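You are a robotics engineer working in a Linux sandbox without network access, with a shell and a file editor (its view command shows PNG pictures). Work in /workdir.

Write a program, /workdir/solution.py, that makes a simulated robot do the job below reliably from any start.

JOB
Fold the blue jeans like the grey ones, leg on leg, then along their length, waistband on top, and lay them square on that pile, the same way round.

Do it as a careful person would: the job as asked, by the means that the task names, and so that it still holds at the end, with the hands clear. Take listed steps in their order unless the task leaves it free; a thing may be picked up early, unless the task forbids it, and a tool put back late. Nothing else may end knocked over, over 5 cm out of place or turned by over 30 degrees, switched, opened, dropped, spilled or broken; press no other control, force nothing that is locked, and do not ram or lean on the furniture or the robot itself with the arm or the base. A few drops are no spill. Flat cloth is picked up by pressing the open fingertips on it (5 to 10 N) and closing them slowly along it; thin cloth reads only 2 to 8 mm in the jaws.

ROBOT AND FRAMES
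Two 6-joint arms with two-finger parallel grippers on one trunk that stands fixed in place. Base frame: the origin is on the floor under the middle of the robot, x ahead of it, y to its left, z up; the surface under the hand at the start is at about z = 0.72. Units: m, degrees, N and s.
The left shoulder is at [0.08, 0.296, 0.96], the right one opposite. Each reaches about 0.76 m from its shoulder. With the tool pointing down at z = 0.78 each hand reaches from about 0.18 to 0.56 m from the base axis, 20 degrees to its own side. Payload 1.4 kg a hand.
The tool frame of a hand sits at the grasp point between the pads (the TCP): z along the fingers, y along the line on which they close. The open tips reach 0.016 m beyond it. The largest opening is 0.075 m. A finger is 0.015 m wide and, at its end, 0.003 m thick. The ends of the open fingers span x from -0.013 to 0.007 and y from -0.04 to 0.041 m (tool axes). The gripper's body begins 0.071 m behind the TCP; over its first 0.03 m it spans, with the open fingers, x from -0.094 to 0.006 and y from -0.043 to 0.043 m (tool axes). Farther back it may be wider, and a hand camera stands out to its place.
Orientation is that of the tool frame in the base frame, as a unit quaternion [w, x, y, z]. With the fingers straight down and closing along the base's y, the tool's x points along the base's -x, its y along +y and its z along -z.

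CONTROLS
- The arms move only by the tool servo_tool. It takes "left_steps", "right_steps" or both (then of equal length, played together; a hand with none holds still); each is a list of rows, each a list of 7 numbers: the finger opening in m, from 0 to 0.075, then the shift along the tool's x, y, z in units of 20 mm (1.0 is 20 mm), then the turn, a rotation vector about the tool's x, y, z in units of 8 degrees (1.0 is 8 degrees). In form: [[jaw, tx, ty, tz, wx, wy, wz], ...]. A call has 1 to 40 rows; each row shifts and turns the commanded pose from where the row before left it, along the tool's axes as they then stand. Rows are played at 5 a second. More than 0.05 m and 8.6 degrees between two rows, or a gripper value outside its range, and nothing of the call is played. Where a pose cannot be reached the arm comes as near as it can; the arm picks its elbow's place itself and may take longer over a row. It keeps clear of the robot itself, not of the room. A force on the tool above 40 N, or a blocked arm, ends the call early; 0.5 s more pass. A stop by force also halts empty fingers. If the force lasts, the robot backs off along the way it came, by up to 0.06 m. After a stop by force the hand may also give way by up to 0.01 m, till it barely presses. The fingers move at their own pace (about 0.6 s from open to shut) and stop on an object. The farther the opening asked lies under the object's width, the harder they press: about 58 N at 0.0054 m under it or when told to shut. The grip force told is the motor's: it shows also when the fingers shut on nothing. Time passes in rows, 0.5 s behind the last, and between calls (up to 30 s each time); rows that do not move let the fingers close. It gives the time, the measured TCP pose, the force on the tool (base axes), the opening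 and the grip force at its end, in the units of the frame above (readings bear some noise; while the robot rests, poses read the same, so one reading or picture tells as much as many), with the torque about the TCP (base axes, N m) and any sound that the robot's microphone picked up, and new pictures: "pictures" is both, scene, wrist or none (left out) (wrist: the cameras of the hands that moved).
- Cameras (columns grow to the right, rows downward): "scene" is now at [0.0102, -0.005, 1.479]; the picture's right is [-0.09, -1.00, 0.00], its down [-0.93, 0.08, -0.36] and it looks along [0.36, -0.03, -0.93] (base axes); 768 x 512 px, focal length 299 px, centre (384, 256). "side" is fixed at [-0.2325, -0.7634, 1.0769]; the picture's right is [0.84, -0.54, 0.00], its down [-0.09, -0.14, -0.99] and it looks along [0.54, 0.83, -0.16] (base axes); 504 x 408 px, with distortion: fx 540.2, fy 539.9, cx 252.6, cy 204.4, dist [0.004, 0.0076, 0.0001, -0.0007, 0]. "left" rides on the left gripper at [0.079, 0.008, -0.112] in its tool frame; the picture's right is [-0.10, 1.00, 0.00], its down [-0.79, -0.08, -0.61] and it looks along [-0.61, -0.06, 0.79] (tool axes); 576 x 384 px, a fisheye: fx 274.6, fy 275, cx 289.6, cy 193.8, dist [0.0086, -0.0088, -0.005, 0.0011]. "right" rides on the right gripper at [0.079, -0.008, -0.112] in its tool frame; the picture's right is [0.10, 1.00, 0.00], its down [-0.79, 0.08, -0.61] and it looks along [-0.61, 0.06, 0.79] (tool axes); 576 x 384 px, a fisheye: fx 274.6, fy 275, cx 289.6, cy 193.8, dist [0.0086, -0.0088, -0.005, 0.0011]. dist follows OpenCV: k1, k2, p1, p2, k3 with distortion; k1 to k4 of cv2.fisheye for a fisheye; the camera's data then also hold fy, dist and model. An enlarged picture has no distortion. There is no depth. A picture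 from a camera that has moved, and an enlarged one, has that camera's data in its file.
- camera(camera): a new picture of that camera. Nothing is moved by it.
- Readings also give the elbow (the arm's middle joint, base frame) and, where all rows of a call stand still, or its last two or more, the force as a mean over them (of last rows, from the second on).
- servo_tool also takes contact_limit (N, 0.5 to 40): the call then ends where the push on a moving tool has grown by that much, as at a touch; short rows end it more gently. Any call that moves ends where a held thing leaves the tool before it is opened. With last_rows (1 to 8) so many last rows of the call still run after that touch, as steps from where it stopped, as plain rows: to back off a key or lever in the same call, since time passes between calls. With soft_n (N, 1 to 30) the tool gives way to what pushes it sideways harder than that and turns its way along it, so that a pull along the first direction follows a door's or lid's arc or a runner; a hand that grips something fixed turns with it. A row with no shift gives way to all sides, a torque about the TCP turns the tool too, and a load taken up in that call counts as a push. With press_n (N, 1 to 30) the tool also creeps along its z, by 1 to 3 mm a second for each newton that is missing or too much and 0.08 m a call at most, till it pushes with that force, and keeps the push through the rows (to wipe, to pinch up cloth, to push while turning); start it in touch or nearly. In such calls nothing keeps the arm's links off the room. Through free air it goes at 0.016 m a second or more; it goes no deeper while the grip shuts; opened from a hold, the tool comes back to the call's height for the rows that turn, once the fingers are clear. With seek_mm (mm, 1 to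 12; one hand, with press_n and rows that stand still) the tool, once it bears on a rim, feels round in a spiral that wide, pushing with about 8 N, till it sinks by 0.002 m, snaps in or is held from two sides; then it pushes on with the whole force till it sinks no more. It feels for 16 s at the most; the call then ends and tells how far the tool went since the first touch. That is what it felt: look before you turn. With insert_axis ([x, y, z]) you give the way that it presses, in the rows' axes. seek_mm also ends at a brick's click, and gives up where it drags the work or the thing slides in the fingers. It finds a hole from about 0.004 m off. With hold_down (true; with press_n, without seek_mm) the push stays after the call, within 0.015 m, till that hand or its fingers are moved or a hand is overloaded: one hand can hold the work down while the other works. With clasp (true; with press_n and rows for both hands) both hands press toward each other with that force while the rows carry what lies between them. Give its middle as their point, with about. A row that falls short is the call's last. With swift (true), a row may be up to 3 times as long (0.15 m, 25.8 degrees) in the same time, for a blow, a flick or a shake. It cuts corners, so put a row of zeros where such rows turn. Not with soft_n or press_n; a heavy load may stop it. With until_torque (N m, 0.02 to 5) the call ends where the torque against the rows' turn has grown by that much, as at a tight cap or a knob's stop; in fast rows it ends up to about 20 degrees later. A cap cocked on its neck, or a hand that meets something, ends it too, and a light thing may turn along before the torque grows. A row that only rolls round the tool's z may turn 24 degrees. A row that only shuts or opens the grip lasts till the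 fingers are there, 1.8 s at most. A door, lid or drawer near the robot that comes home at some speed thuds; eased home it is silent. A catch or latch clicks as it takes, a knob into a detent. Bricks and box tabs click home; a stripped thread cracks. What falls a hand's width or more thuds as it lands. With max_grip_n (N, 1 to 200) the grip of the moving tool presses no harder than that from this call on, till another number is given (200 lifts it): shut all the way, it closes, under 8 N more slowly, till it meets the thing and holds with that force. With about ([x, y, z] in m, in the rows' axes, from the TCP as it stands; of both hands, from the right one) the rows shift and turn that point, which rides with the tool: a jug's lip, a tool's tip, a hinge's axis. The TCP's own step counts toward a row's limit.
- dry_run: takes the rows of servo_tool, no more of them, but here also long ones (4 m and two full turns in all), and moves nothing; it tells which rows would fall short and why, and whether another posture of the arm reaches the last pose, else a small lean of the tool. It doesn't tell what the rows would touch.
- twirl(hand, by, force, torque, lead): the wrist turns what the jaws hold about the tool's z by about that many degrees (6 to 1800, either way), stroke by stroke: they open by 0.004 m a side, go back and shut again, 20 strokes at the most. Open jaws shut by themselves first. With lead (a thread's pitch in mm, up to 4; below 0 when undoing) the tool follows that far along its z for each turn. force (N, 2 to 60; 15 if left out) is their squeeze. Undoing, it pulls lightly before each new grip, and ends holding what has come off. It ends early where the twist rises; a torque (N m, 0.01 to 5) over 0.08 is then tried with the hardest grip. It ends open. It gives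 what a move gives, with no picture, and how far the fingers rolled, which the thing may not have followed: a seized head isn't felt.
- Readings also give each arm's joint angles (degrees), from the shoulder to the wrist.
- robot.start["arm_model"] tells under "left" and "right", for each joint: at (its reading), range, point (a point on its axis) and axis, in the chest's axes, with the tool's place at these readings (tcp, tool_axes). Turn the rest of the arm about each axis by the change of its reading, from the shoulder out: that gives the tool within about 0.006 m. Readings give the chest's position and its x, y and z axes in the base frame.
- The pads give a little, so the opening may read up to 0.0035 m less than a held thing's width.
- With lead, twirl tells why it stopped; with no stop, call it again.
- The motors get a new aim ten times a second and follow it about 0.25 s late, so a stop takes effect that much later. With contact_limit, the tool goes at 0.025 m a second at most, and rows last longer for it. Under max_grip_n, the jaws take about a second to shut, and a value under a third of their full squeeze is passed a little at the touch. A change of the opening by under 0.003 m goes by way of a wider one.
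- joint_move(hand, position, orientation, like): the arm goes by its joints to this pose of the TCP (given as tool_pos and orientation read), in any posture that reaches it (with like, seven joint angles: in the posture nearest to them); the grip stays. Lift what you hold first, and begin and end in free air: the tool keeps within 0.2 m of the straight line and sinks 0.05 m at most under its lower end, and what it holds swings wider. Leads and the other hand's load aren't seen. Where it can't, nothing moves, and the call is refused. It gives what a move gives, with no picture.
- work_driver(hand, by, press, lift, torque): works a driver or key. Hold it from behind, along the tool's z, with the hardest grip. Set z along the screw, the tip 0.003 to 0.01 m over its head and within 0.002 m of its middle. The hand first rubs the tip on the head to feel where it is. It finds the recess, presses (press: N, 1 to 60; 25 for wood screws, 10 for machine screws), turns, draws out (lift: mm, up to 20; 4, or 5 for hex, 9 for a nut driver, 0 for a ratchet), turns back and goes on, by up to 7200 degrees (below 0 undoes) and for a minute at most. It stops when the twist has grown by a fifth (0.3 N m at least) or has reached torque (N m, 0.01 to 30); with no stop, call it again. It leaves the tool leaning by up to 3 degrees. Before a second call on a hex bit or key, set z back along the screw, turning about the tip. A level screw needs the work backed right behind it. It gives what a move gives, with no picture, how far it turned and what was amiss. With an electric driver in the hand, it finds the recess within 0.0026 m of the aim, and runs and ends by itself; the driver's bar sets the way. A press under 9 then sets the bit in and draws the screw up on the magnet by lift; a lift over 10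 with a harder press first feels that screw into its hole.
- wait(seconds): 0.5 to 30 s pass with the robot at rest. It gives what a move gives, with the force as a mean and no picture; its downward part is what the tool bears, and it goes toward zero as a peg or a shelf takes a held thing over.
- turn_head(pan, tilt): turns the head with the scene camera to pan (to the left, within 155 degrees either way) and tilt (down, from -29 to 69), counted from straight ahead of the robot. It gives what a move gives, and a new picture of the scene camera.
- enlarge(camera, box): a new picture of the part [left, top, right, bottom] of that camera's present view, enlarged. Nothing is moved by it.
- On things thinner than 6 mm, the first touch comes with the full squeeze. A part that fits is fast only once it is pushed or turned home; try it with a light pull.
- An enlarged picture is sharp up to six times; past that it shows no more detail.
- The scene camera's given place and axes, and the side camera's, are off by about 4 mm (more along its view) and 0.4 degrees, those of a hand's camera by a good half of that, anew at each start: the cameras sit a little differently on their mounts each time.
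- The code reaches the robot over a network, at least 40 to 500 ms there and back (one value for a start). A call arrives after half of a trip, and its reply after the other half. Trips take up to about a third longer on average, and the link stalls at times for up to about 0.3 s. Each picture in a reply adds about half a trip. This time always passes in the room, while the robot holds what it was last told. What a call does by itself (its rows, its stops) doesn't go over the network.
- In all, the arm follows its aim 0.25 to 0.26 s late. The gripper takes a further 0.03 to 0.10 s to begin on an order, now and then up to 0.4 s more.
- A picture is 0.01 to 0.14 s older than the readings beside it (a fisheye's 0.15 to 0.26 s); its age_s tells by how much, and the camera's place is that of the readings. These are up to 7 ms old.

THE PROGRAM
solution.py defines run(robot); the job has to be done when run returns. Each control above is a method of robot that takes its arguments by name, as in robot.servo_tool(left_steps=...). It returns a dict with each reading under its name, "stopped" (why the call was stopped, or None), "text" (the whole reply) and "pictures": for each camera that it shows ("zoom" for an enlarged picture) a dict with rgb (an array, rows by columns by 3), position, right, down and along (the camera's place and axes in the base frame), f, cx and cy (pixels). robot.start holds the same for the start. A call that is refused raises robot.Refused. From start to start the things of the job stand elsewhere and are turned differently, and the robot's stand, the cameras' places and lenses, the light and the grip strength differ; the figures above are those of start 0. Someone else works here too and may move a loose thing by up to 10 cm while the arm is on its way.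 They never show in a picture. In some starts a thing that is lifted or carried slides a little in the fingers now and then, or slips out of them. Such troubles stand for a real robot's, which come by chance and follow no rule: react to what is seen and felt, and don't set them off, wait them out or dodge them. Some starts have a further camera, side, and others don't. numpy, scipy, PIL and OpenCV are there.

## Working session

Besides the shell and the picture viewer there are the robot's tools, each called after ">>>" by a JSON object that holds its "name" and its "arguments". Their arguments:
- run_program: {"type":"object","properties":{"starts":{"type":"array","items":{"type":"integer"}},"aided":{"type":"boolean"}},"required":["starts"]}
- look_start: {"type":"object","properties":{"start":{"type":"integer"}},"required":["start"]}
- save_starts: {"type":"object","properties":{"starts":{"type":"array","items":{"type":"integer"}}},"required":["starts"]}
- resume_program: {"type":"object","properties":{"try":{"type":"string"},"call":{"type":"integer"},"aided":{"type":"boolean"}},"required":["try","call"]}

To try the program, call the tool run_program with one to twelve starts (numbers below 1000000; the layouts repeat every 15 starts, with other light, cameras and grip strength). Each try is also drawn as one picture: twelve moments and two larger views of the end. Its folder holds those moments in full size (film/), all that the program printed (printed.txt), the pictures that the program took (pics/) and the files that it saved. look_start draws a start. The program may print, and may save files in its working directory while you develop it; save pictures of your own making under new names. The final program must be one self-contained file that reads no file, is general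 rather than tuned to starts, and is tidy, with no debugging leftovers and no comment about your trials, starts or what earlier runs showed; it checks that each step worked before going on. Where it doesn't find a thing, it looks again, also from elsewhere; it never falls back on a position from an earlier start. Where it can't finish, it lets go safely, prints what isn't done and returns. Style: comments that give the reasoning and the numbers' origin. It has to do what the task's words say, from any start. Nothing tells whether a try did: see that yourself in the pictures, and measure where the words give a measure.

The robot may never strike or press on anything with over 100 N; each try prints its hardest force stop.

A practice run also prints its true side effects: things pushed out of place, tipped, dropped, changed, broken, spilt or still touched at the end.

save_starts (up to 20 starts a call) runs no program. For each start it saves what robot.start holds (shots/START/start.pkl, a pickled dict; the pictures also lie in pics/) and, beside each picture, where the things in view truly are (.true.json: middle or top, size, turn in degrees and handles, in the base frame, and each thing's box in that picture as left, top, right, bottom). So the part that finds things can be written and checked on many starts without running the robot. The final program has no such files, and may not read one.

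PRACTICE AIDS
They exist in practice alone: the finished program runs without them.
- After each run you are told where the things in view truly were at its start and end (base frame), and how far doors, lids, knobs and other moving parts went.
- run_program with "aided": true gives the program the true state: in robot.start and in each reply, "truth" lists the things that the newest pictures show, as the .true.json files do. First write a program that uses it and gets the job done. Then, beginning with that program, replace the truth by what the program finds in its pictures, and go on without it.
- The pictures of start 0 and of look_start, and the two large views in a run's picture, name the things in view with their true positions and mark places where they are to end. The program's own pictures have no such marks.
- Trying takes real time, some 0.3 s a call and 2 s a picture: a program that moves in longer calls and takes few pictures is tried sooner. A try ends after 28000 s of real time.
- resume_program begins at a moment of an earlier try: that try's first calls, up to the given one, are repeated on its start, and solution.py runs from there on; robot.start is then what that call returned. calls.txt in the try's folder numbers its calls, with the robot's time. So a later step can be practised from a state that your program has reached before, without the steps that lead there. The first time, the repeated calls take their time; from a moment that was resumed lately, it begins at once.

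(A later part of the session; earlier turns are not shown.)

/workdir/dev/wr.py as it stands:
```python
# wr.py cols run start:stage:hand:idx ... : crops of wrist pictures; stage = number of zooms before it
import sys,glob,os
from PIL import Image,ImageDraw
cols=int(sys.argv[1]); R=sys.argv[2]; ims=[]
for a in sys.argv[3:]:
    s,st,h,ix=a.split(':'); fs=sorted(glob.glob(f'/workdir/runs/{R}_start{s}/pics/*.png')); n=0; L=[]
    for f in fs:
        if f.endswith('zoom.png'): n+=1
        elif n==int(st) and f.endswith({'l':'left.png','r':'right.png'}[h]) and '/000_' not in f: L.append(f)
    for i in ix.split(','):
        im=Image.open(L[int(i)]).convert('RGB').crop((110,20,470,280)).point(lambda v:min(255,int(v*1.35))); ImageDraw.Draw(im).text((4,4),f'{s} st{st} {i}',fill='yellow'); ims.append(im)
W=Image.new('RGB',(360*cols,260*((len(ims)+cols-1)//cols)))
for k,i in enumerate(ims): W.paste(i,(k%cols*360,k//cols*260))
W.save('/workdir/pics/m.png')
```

View /workdir/pics/m.png

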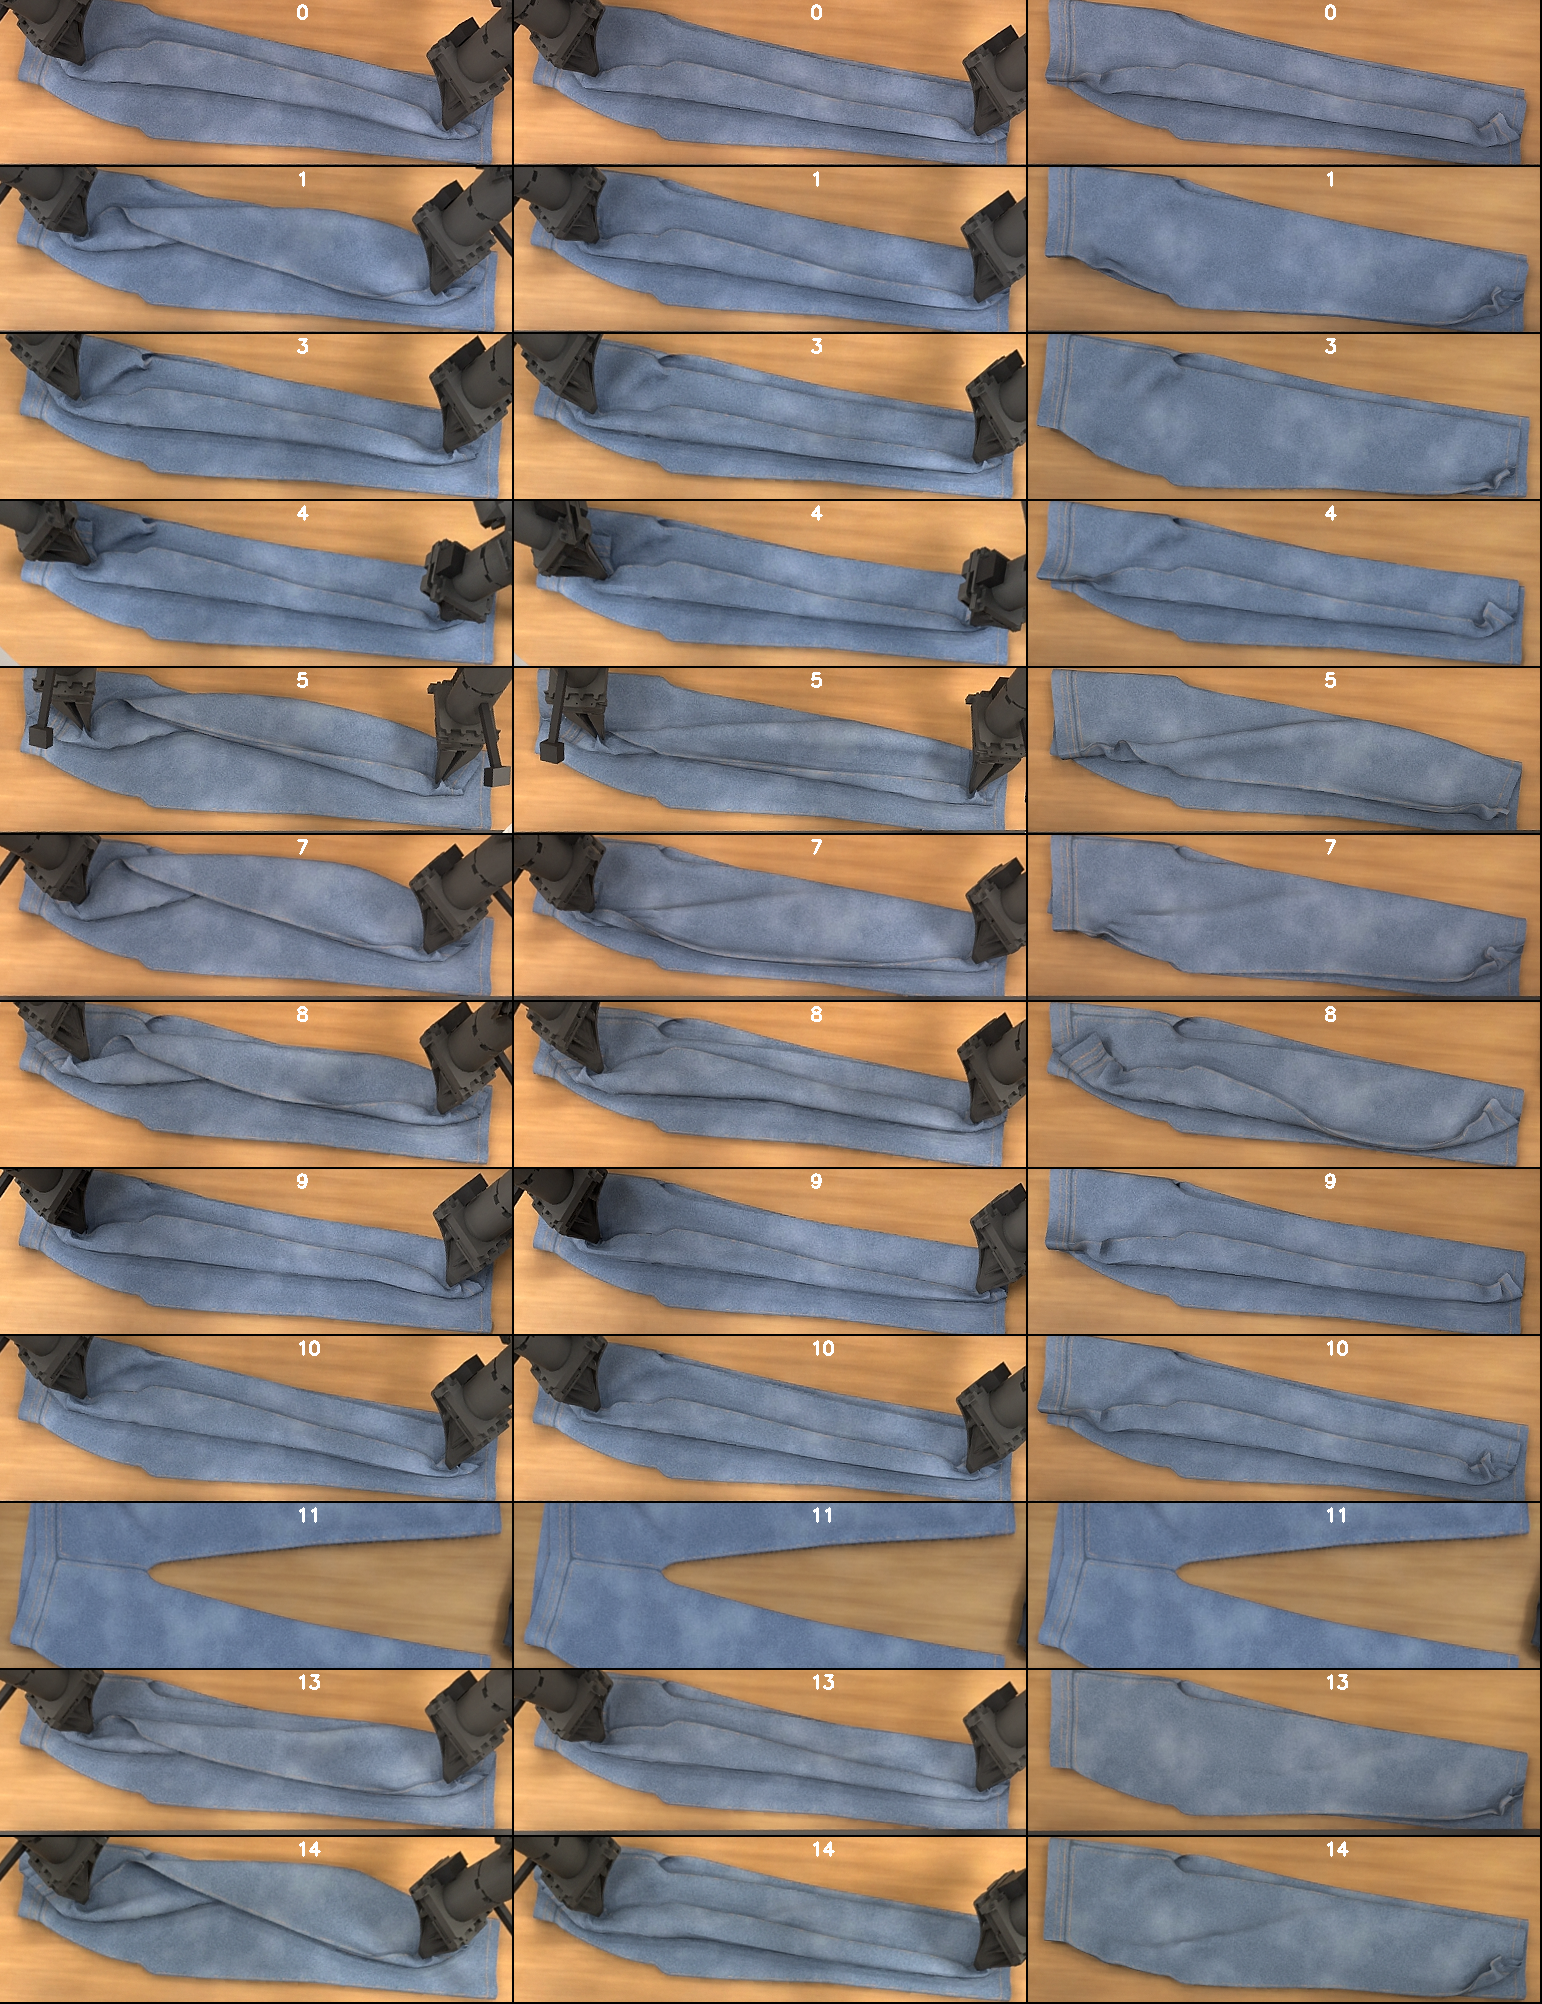

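```bash
cd /workdir/dev; for s in 11 9 13 8; do echo == $s; grep -E "settle l|  w " ../runs/026_start$s/log.txt | cut -c1-130; done; python3 wr.py 5 026 11:0:l:2,3,5,6,9 9:0:l:1,2,5,6,9 13:0:l:1,2,4,5,6 8:0:l:3,4,6,7,8 0:0:l:1,2 3:0:l:1,2 4:0:l:2
```

```text
== 11
  settle l [-0.0045 -0.012 ] F [1.9 0.7 9.4] tq -0.14 trim 0.0 err [-2. -4. -1.] lean 32
  settle l [ 0.0015 -0.0045] F [-1.8 -0.6  9.7] tq 0.12 trim 1.7 err [-2. -2. -2.] lean 32
  w ['left', 'right'] [0.0021 0.0023] [8.3 6.7] [0.0021 0.0023] [56.2 53. ]
  settle l [ 0.012 -0.008] F [-1.3 -0.2  9.5] tq -0.01 trim 0.3 err [-2. -3. -2.] lean 31
  settle l [ 0.0045 -0.008 ] F [-2.  -0.1  8.5] tq 0.09 trim 0.4 err [-2. -2. -2.] lean 34
  settle l [-0.003 -0.005] F [1.1 0.7 9.8] tq -0.16 trim -0.6 err [-1. -1. -2.] lean 34
  w ['left', 'right'] [0.0046 0.0017] [6.8 9.2] [0.0026 0.0017] [55.5 56. ]
  settle l [ 0.0205 -0.0095] F [-2.5 -0.2  9.8] tq 0.25 trim 1.3 err [-2. -1. -2.] lean 34
  settle l [ 0.0215 -0.0075] F [-2.9 -0.1 10.4] tq -0.21 trim -1.7 err [-2. -3. -3.] lean 37
  settle l [ 0.024 -0.003] F [-0.8 -1.1 11.6] tq -0.20 trim 0.8 err [-3. -3. -4.] lean 41
  settle l [ 0.011  -0.0075] F [-6.5 -0.1  9.8] tq 0.20 trim 3.3 err [-4. -1. -3.] lean 43
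  w ['left', 'right'] [0.     0.0044] [11.2  8.7] [0.     0.0024] [40.1 56.2]
  settle l [ 0.017 -0.007] F [-12.4   2.2  11.4] tq -0.30 trim 0.9 err [-5. -2. -4.] lean 43
  settle l [-0.048  -0.0035] F [-12.9  -0.7  13.5] tq 0.24 trim 4.5 err [-1. -1. -3.] lean 44
  settle l [0.009 0.006] F [-6.3  0.9 11.7] tq 0.09 trim 1.7 err [-5. -3. -4.] lean 43
  settle l [ 0.014 -0.002] F [-9.6  0.3 10.6] tq -0.24 trim 0.6 err [-5.  0. -4.] lean 43
  w ['left', 'right'] [0.     0.0087] [8.8 9.5] [0.     0.0082] [38.3 28.1]
== 9
  settle l [-0.007   0.0115] F [-6.9  1.2  8.7] tq 0.11 trim 0.0 err [-3. -1. -1.] lean 26
  settle l [-0.003  0.   ] F [-2.5 -1.2  7.9] tq 0.05 trim -1.3 err [-4.  2. -1.] lean 23
  w ['left', 'right'] [0.    0.003] [ 6.1 10.5] [0.    0.003] [ 0. 53.]
  settle l [-0.005  -0.0185] F [-2.3 -0.4 10.2] tq 0.08 trim -1.9 err [-4.  3. -1.] lean 24
  settle l [0.0075 0.006 ] F [-0.2 -1.   9.2] tq 0.09 trim -2.8 err [-3. -1. -1.] lean 24
  settle l [0.0035 0.0045] F [ 0.5 -1.3  9. ] tq 0.01 trim -3.9 err [-4. -3. -1.] lean 23
  w ['left'] [0.0073] [11.] [0.0025] [53.4]
  settle l [0.009 0.002] F [-6.1  0.9 13. ] tq -0.10 trim -4.1 err [-4. -4. -1.] lean 24
  settle l [-0.005 -0.008] F [-1.6 -0.2 10.6] tq 0.16 trim -2.9 err [-4. -0. -2.] lean 26
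  settle l [0.006 0.002] F [-5.6  0.6 10.7] tq -0.14 trim -4.8 err [-4. -2. -1.] lean 26
  settle l [ 0.     -0.0005] F [ 1.2 -0.9 12.1] tq 0.14 trim -3.1 err [-4. -2. -2.] lean 25
  w ['left'] [0.0066] [9.7] [0.0036] [53.2]
== 13
  settle l [-0.0025  0.0025] F [1.7 0.4 8.6] tq 0.16 trim 0.0 err [-4. -2. -5.] lean 20
  settle l [-0.0025 -0.0005] F [2.4 0.5 7.5] tq 0.03 trim -2.0 err [-2.  0. -5.] lean 20
  w ['left', 'right'] [0.0019 0.0057] [ 6.9 10.8] [0.0015 0.0036] [51.8 52.4]
  settle l [ 0.003  -0.0055] F [0.3 0.2 8.7] tq -0.08 trim -2.4 err [-4. -2. -5.] lean 20
  w ['left'] [0.0078] [6.9] [0.0072] [17.4]
== 8
  settle l [0.0115 0.0205] F [-9.4 -0.8 12.4] tq 0.18 trim 0.0 err [ 3. -2. 13.] lean 39
  settle l [-0.017   0.0015] F [-1.3 -1.7  9.9] tq 0.14 trim -2.2 err [ 6. -1. 14.] lean 41
  settle l [0.0105 0.002 ] F [-3.5 -0.3 12.3] tq 0.03 trim -3.8 err [ 3. -0. 12.] lean 39
  settle l [-0.0065  0.0005] F [-5.3 -0.5 10.8] tq 0.07 trim -4.2 err [ 6. -2. 13.] lean 41
  w ['left', 'right'] [0.0019 0.0063] [8.4 5.3] [0.0018 0.0029] [54.5 53.6]
  settle l [ 0.0025 -0.009 ] F [-2.7 -1.1 11.1] tq 0.07 trim -5.0 err [ 7. -4. 13.] lean 42
  settle l [ 0.001 -0.008] F [-1.6 -0.2 10.2] tq -0.12 trim -5.9 err [ 8. -1. 13.] lean 42
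  w ['left'] [0.0068] [8.2] [0.0039] [53.6]Traceback (most recent call last):
  File "/workdir/dev/wr.py", line 11, in <module>
    im=Image.open(L[int(i)]).convert('RGB').crop((110,20,470,280)).point(lambda v:min(255,int(v*1.35))); ImageDraw.Draw(im).text((4,4),f'{s} st{st} {i}',fill='yellow'); ims.append(im)
                  ~^^^^^^^^
IndexError: list index out of range
```

View /workdir/pics/m.png

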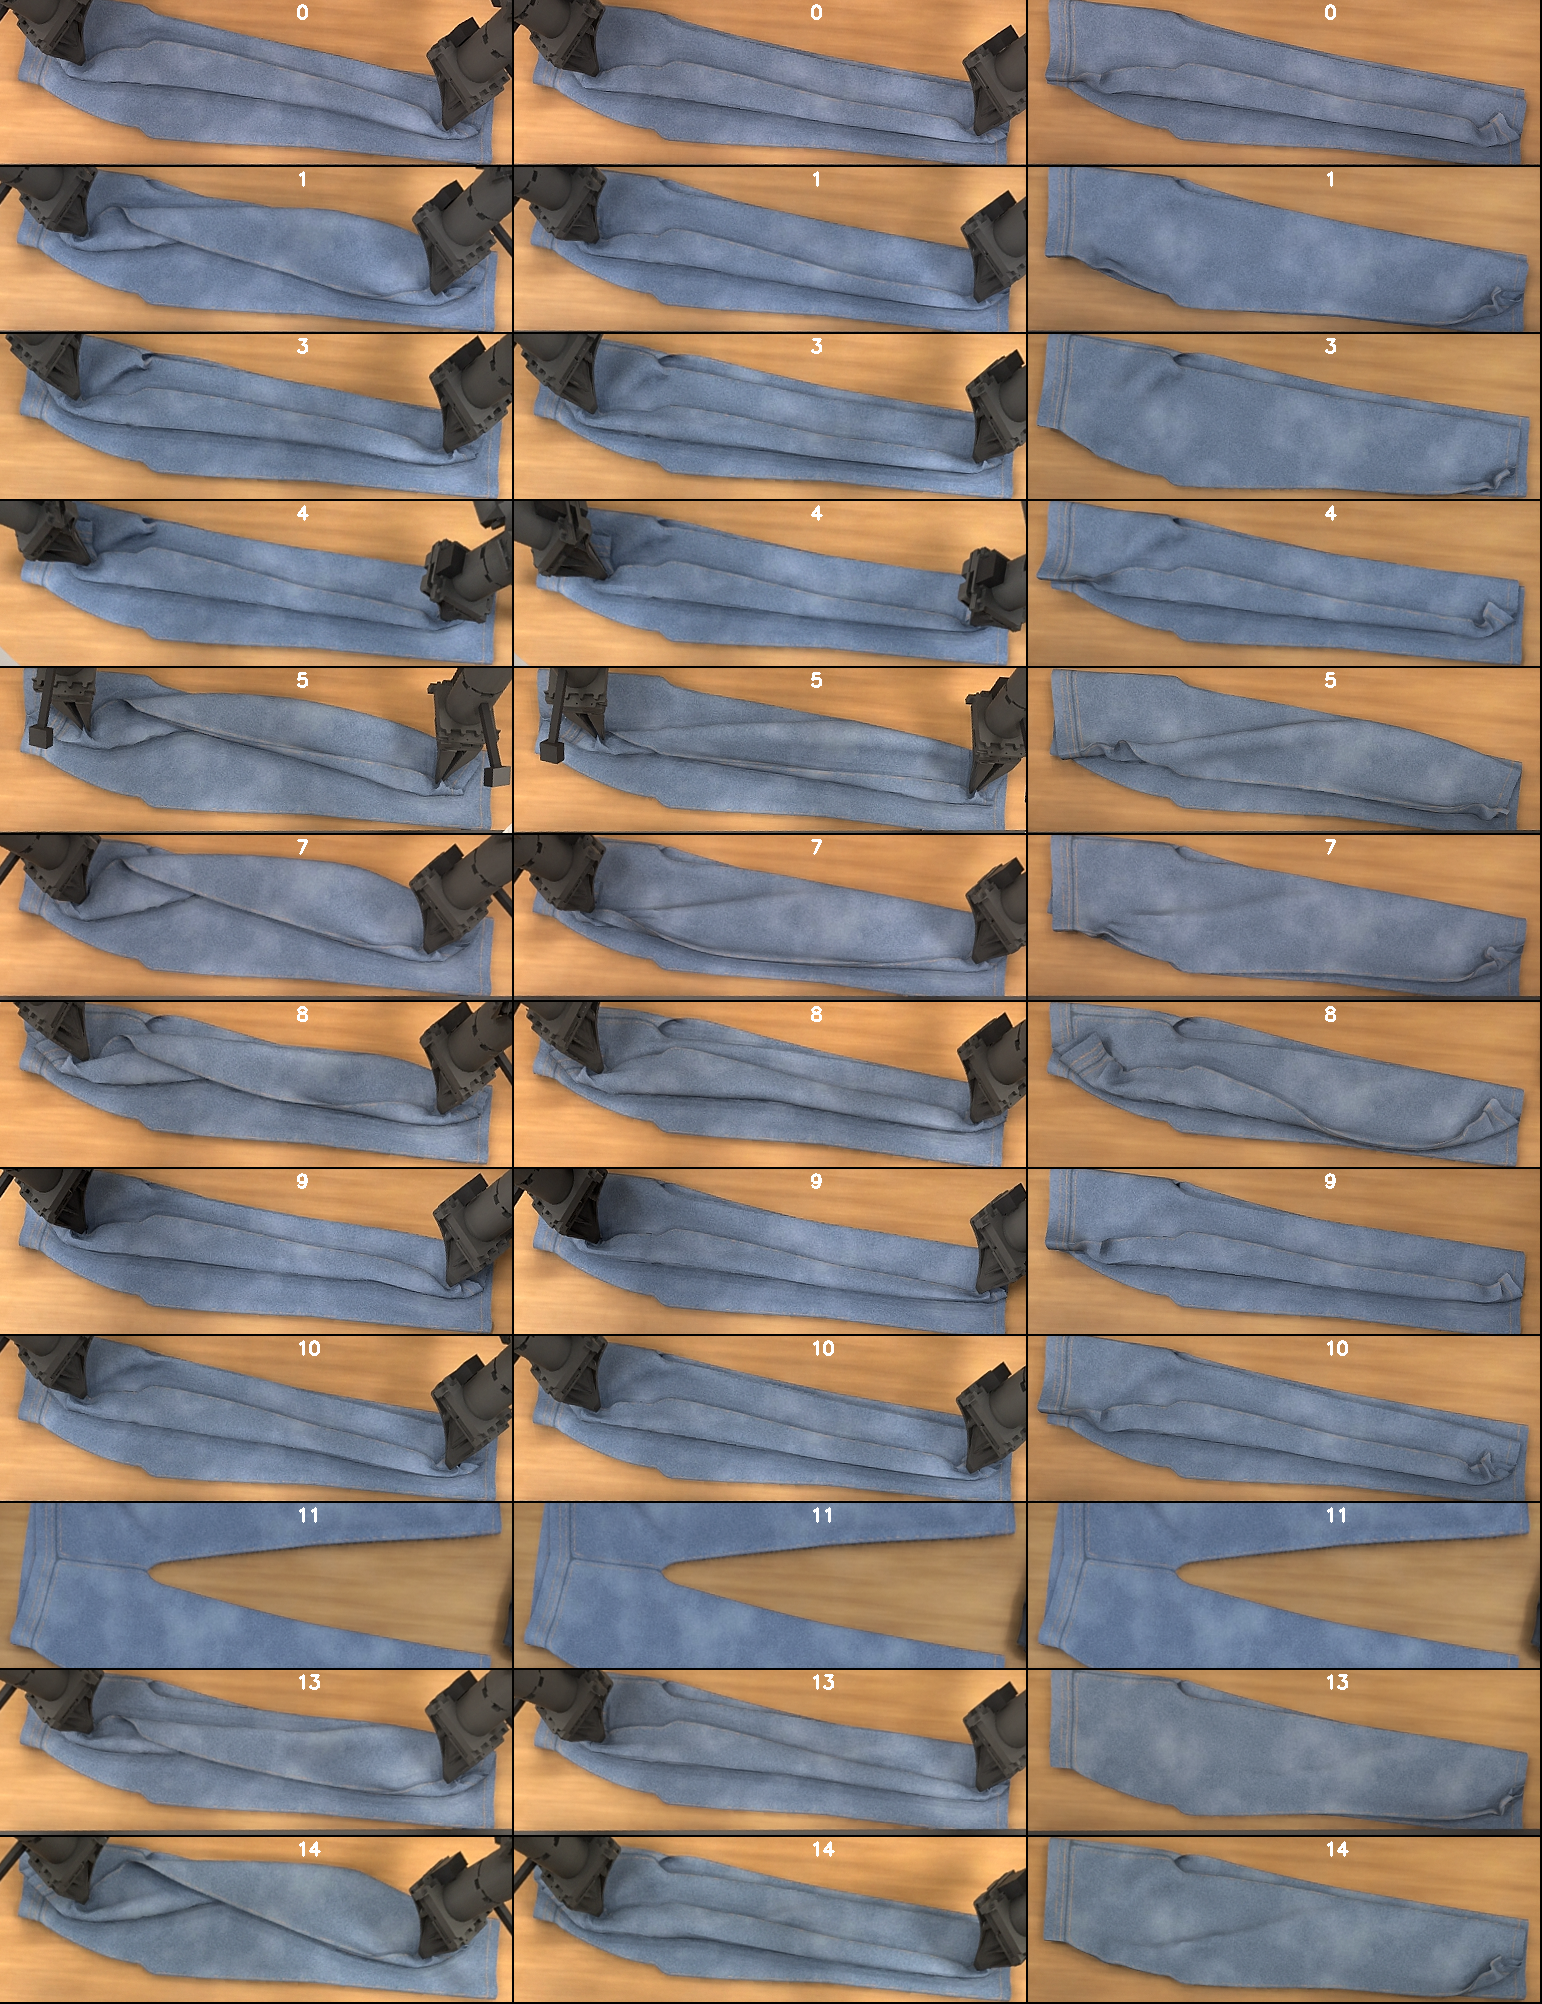

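```bash
cd /workdir/dev; python3 wr.py 5 026 11:0:l:1,2,5,6,10 9:0:l:1,2,5,6,11 13:0:l:1,2,3,4 8:0:l:3,4,6,7 0:0:l:1,2 3:0:l:1,2 4:0:l:2
```

```text
(no output)
```

View /workdir/pics/m.png

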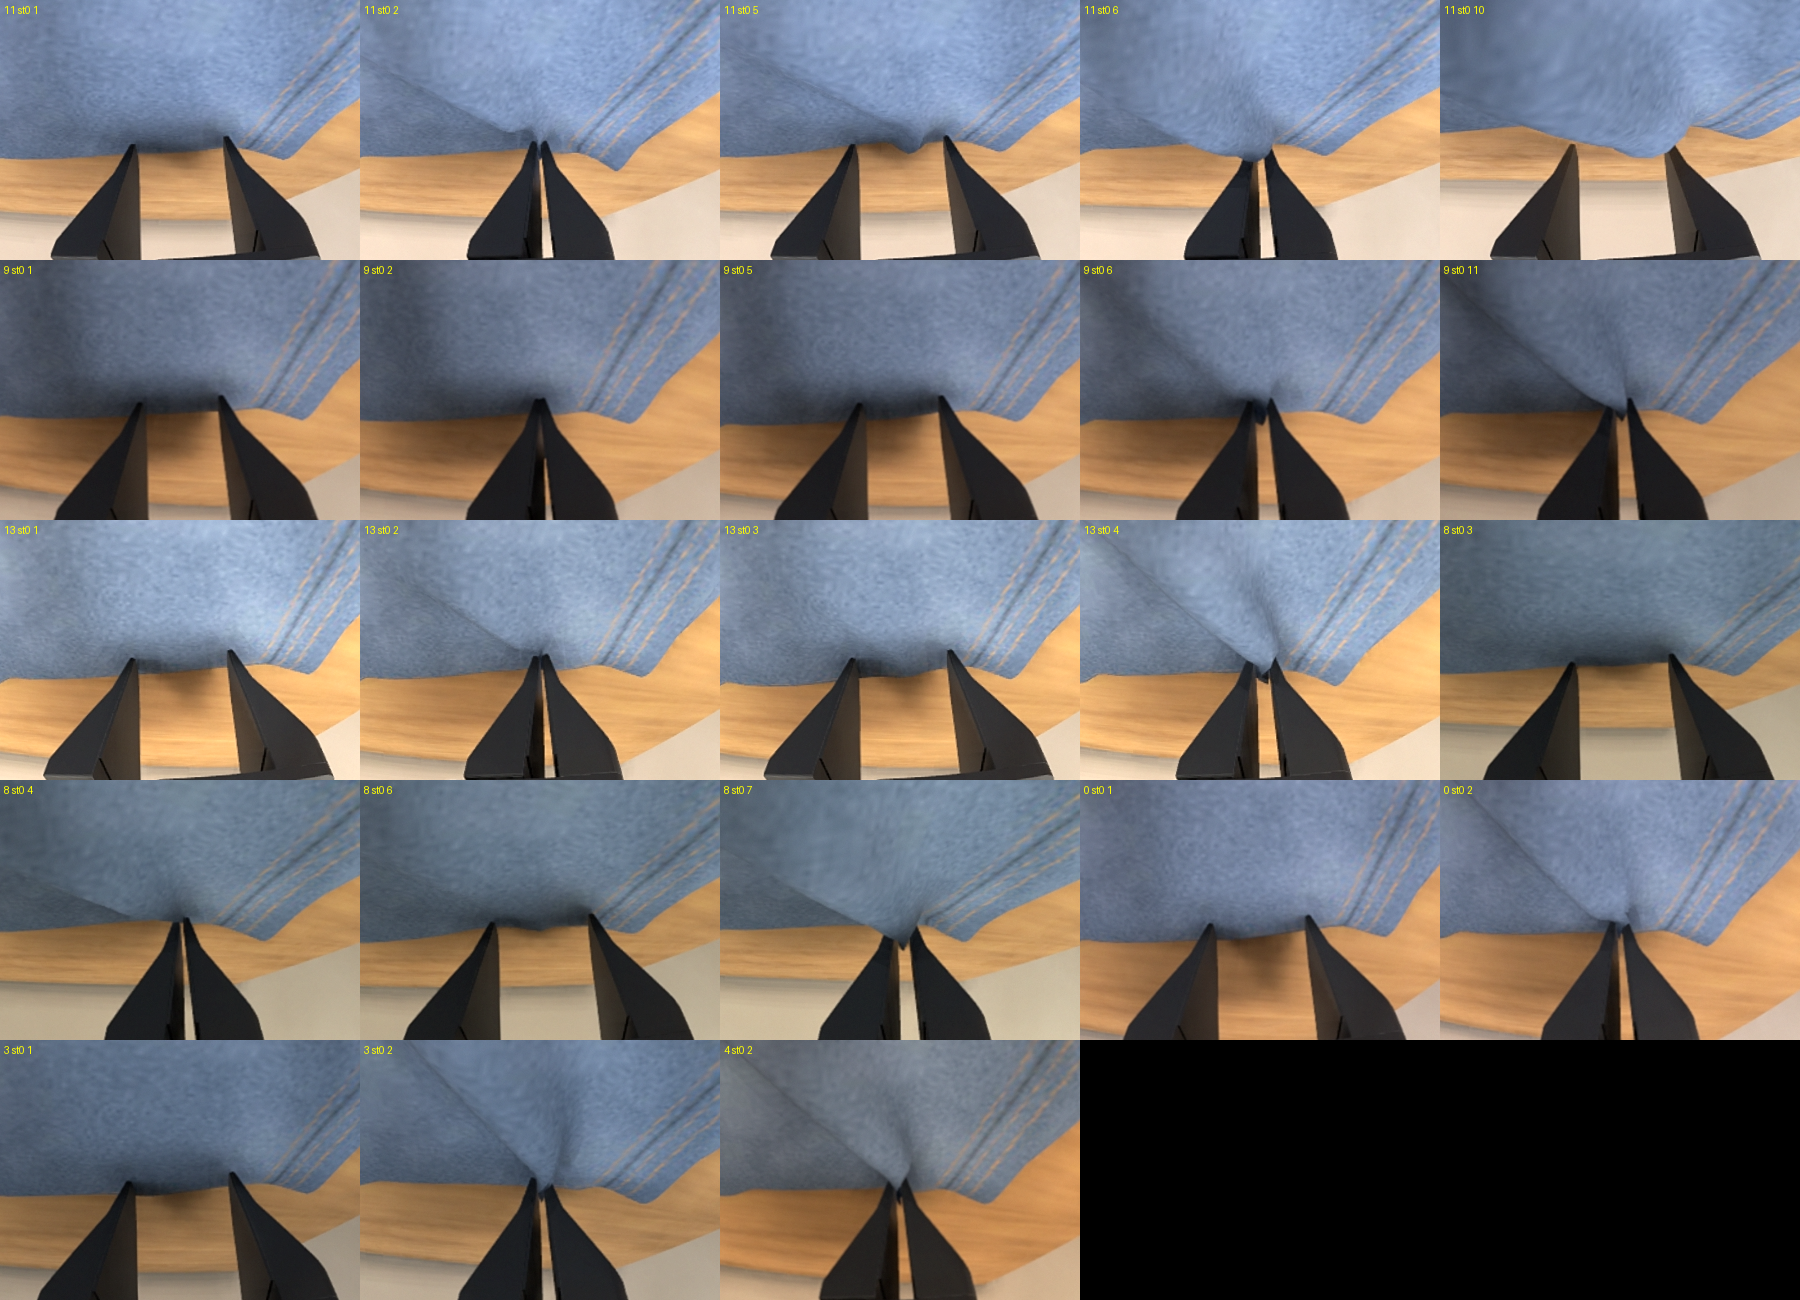

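```bash
cd /workdir/dev && ls && cat base.py rig.py
```

```text
base.py
colors.py
e.py
exp1.py
exp10.py
exp11.py
exp12.py
exp13.py
exp14.py
exp15.py
exp16.py
exp17.py
exp18.py
exp19.py
exp2.py
exp20.py
exp3.py
exp4.py
exp5.py
exp6.py
exp7.py
exp8.py
exp9.py
fake.py
fitarm.py
fitarm2.py
fitarm3.py
grid.py
handcal.py
job.py
job_023.py
job_old.py
last.py
log.txt
mk.sh
mont.py
pinchstat.py
reach.py
resume.py
rig.py
see.py
seq.py
show.sh
td.py
template.npy
tsee.py
two.py
util.py
wr.py
import time
import numpy as np
import cv2
from scipy.spatial.transform import Rotation as Rot, Slerp
from scipy.optimize import least_squares

HANDS = ("left", "right")
DOWN = np.diag([-1.0, 1.0, -1.0])

def rot_of(q):
    return Rot.from_quat([q[1], q[2], q[3], q[0]]).as_matrix()

def rz(deg):
    return Rot.from_euler("z", deg, degrees=True).as_matrix()

def tool_axes(yaw=0.0, lean=0.0, toward=0.0):
    """down, turned by yaw about the vertical, then tips leaned by `lean` toward heading `toward`."""
    a = np.radians(toward)
    axis = np.array([np.sin(a), -np.cos(a), 0.0])
    return Rot.from_rotvec(axis * np.radians(lean)).as_matrix() @ rz(yaw) @ DOWN

class Arm:
    def __init__(self, start, hand):
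        m = start["arm_model"][hand]
        self.use = [0, 1, 3, 4, 5, 6]
        c = np.array(start["chest position"]); A = np.array(start["chest axes"]).T
        self.at = np.array(m["at"])[self.use]
        self.range = np.array(m["range"])[self.use]
        self.point = np.array(m["point"])[self.use] @ A.T + c
        self.axis = np.array(m["axis"])[self.use] @ A.T
        self.axis /= np.linalg.norm(self.axis, axis=1)[:, None]
        self.tcp = A @ np.array(m["tcp"]) + c
        self.axes = Rot.from_matrix(A @ np.array(m["tool_axes"]).T).as_matrix()
    def fk(self, q, full=False):
        Rs = Rot.from_rotvec(self.axis * np.radians(q - self.at)[:, None]).as_matrix()
        R = np.eye(3); t = np.zeros(3); pts = []; axs = []
        for Ri, p, a in zip(Rs, self.point, self.axis):
            pts.append(R @ p + t); axs.append(R @ a)
            t = t + R @ (p - Ri @ p); R = R @ Ri
        if full:
            return R @ self.tcp + t, R @ self.axes, np.array(pts), np.array(axs)
        return R @ self.tcp + t, R @ self.axes
    def ik(self, p, R, q0=None, elbow=42.0):
        q = np.array(self.at if q0 is None else q0, float)
        lo, hi = self.range[:, 0] + 4, self.range[:, 1] - 4
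        lo[2] = elbow
        q = np.clip(q, lo, hi); w = 0.03
        for _ in range(60):
            pp, RR, pts, axs = self.fk(q, True)
            e = np.r_[p - pp - TIP * RR[:, 2], w * Rot.from_matrix(R @ RR.T).as_rotvec()]
            J = np.r_[np.cross(axs, pp + TIP * RR[:, 2] - pts).T, w * axs.T]
            free = np.ones(6, bool)
            for _ in range(4):
                Jf = J * free
                dq = np.degrees(np.linalg.solve(Jf.T @ Jf + 1e-5 * np.eye(6), Jf.T @ e))
                stuck = ((q <= lo) & (dq < 0)) | ((q >= hi) & (dq > 0))
                if not stuck.any(): break
                free &= ~stuck
            q = np.clip(q + dq * min(1, 15 / (np.abs(dq).max() + 1e-9)), lo, hi)
            if np.abs(dq).max() < 0.01: break
        return q, np.linalg.norm(e[:3]), np.degrees(np.linalg.norm(e[3:]) / w)

def project(pic, pts):
    d = np.asarray(pts, float) - pic["position"]
    x, y, z = d @ np.asarray(pic["right"]), d @ np.asarray(pic["down"]), d @ np.asarray(pic["along"])
    fx, fy = pic["f"], pic.get("fy", pic["f"])
    if pic.get("model") == "fisheye":
        r = np.hypot(x, y) + 1e-12
        th = np.arctan2(r, z); k = pic["dist"]
        s = th * (1 + k[0] * th**2 + k[1] * th**4 + k[2] * th**6 + k[3] * th**8) / r
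    else:
        s = 1 / np.maximum(z, 1e-6)
    return np.stack([pic["cx"] + fx * x * s, pic["cy"] + fy * y * s], -1)

def blueness(rgb):
    f = cv2.GaussianBlur(rgb.astype(np.float32), (0, 0), 0.7) + 3
    return np.log(f[..., 2] / f[..., 0])

def sample(pic, img, pts):
    uv = project(pic, pts).astype(np.float32) - 0.5
    return cv2.remap(img, uv[..., 0], uv[..., 1], cv2.INTER_LINEAR, borderValue=float("nan"))

def edge_ahead(pic, tip, out, half=0.01, span=0.06):
    u = np.arange(-span, span, 0.0005); v = np.linspace(-half, half, 9)
    side = np.cross([0, 0, 1.0], out)
    b = sample(pic, blueness(pic["rgb"]), tip + u[:, None, None] * out + v[None, :, None] * side)
    b = np.nanmedian(b, 1)
    wood = b < -0.3
    cost = np.cumsum(wood) + (np.sum(~wood) - np.cumsum(~wood))
    return u[np.argmin(cost)]

np.set_printoptions(precision=4, suppress=True, linewidth=200)
TABLE = 0.72
TIP = 0.016
LAG = np.array([0.35, 1.35, 1.0, 1.2, 0.6, 1.0])
STIFF = np.array([80.0, 80, 80, 20, 10, 10])
SIDE = {'left': 1, 'right': -1}
def log(*a):
    open('log.txt','a').write(' '.join(str(np.round(x,4)) if isinstance(x,(float,list,np.ndarray)) and np.asarray(x).dtype.kind=='f' else str(x) for x in a)+'\n')
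def P(*a): return np.array(a, float)
def angle_between(A, B):
    return np.degrees(Rot.from_matrix(A.T @ B).magnitude())
def blend(a, b, t):
    return (a[0] + (b[0] - a[0]) * t, Rot.from_rotvec(Rot.from_matrix(b[1] @ a[1].T).as_rotvec() * t).as_matrix() @ a[1])

class Hand:
    def __init__(self, start, name):
        self.name = name
        self.arm = Arm(start, name)
        self.sent = (np.array(start[name + "_tool_pos"]), rot_of(start[name + "_orientation"]))
        self.q = np.array(start[name + "_joint angles"])[self.arm.use]
        self.aim = (self.sent[0] + TIP * self.sent[1][:, 2], self.sent[1])
        self.slack = np.zeros(6)
        self.push = np.zeros(3)
        w = start[name + "_gripper_width"]
        self.jaw = 0.0 if start[name + "_grip_force"] > 10 else min(w, 0.075)
    def command(self, pose):
        q, miss, bent = self.arm.ik(pose[0], pose[1], self.q)
        if miss > 0.005 and miss > getattr(self,'worst',0)+0.005: self.worst=miss; log('   !! ik miss', self.name, pose[0], round(miss, 4), q.round(0))
        self.slack = np.clip(self.slack + np.clip((q - self.q) / 0.3, -1, 1), -1, 1)
        self.q, self.aim = q, pose
        p, R, pts, axs = self.arm.fk(q, True)
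        load = np.degrees(np.cross(axs, pose[0] - pts) @ self.push / STIFF)
        qc = np.clip(q + LAG * self.slack + load, self.arm.range[:, 0] + 1, self.arm.range[:, 1] - 1)
        return self.arm.fk(qc)
    def row(self, pose):
        (p0, R0), self.sent = self.sent, pose
        return [float(self.jaw), *(R0.T @ (pose[0] - p0) / 0.02).tolist(), *(np.degrees(Rot.from_matrix(R0.T @ pose[1]).as_rotvec()) / 8).tolist()]

class Rig:
    def __init__(self, robot):
        self.robot = robot
        self.last = robot.start
        self.hand = {h: Hand(robot.start, h) for h in HANDS}
    def tip(self, h):
        R = rot_of(self.last[h + "_orientation"])
        return np.array(self.last[h + "_tool_pos"]) + TIP * R[:, 2], R
    def report(self, tag, hands=HANDS):
        r = self.last
        for h in hands:
            p, R = self.tip(h); a = self.hand[h].aim
            log('%-6s t=%.1f %s'%(tag,r['time'],h[0].upper()), p.round(3), 'err', ((p - a[0])*1000).round(0), np.degrees(Rot.from_matrix(R @ a[1].T).as_rotvec()).round(0), 'F', r[h + '_force'], 'w', r[h + '_gripper_width'], r['stopped'] or '')
    def play(self, paths, jaws=None, pushes=None, tag='', **opts):
        rows = {h: [] for h in paths}
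        for k in range(len(next(iter(paths.values())))):
            goal = {}
            for h in paths:
                hand = self.hand[h]
                if jaws and h in jaws: hand.jaw = jaws[h][k]
                if pushes and h in pushes: hand.push = pushes[h][k]
                goal[h] = (hand.sent, hand.command(paths[h][k]))
            n = int(np.ceil(max(max(np.linalg.norm(a[0] - b[0]) / 0.048, angle_between(a[1], b[1]) / 8.3, 1) for a, b in goal.values())))
            for h, (a, b) in goal.items():
                rows[h] += [self.hand[h].row(blend(a, b, (i + 1) / n)) for i in range(n)]
        n = len(next(iter(rows.values())))
        for i in range(0, n, 40):
            self.last = self.robot.servo_tool(**{h + "_steps": r[i:i + 40] for h, r in rows.items()}, **opts)
            extra=[l for l in self.last['text'].split('\n') if l and not l.startswith(('left_','right_','time','chest','head','left joints','right joints','stops so far'))]
            if extra: log('   TEXT', str(extra)[:230])
            if self.last["stopped"] or "out of reach" in self.last["text"]:
                for h in paths:
                    hand = self.hand[h]
                    if not self.last["stopped"] and h + " hand out of reach" not in self.last["text"]: continue
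                    hand.aim = self.tip(h)
                    hand.sent = (np.array(self.last[h + "_tool_pos"]), hand.aim[1])
                    hand.q = np.array(self.last[h + "_joint angles"])[hand.arm.use]
                    hand.slack = np.zeros(6); hand.push = np.zeros(3)
                break
        if tag: self.report(tag, paths)
        return self.last
    def go(self, step=0.035, turn=6.5, jaw=None, tag='go', rest=0, opts={}, **ways):
        ways = {h: [self.hand[h].aim] + (w if isinstance(w, list) else [w]) for h, w in ways.items()}
        m = len(next(iter(ways.values())))
        paths = {h: [] for h in ways}
        for k in range(1, m):
            n = max(max(np.linalg.norm(w[k][0] - w[k - 1][0]) / step, angle_between(w[k][1], w[k - 1][1]) / turn) for w in ways.values())
            n = max(1, int(np.ceil(n - 1e-6)))
            for h, w in ways.items():
                paths[h] += [blend(w[k - 1], w[k], (i + 1) / n) for i in range(n)]
        for h in ways:
            paths[h] += paths[h][-1:] * rest
            self.hand[h].push = np.zeros(3)
            if jaw is not None: self.hand[h].jaw = jaw
        return self.play(paths, tag=tag, **opts)
    def still(self, hands, jaws, force=None, tag='still', **opts):
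        pushes = None if force is None else {h: [P(0, 0, -f) for f in np.broadcast_to(force, len(jaws))] for h in hands}
        return self.play({h: [self.hand[h].aim] * len(jaws) for h in hands}, {h: jaws for h in hands}, pushes, tag=tag, **opts)
    def close(self, hands, speed=0.004, to=0.0, tag='close', **opts):
        j0 = max(self.hand[h].jaw for h in hands)
        n = int(np.ceil(abs(j0 - to) / speed))
        jaws = {h: list(np.linspace(self.hand[h].jaw, to, n + 1)[1:]) + [to] * 2 for h in hands}
        paths = {h: [(self.hand[h].aim[0] + P(0, 0, -0.0003 * (k % 2 == 0)), self.hand[h].aim[1]) for k in range(n + 2)] for h in hands}
        return self.play(paths, jaws, tag=tag, **opts)
    def zoom(self, x0, x1, y0, y1, z=0.74):
        pic = self.scene
        uv = project(pic, [[x, y, z] for x in (x0, x1) for y in (y0, y1)])
        b = [int(v) for v in (*np.maximum(uv.min(0),0), *np.minimum(uv.max(0),[767,511]))]
        return self.robot.enlarge(camera='scene', box=b)['pictures']['zoom']
    def park(self, hands=HANDS):
        self.go(tag='', **{h: [(P(0.33,0.45*SIDE[h],0.95), tool_axes(30*SIDE[h])), (P(0.10, 0.58 * SIDE[h], 0.97), tool_axes(75 * SIDE[h]))] for h in hands})
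    def unpark(self, hands=HANDS):
        self.go(tag='', **{h: (P(0.33,0.45*SIDE[h],0.95), tool_axes(30*SIDE[h])) for h in hands})
```

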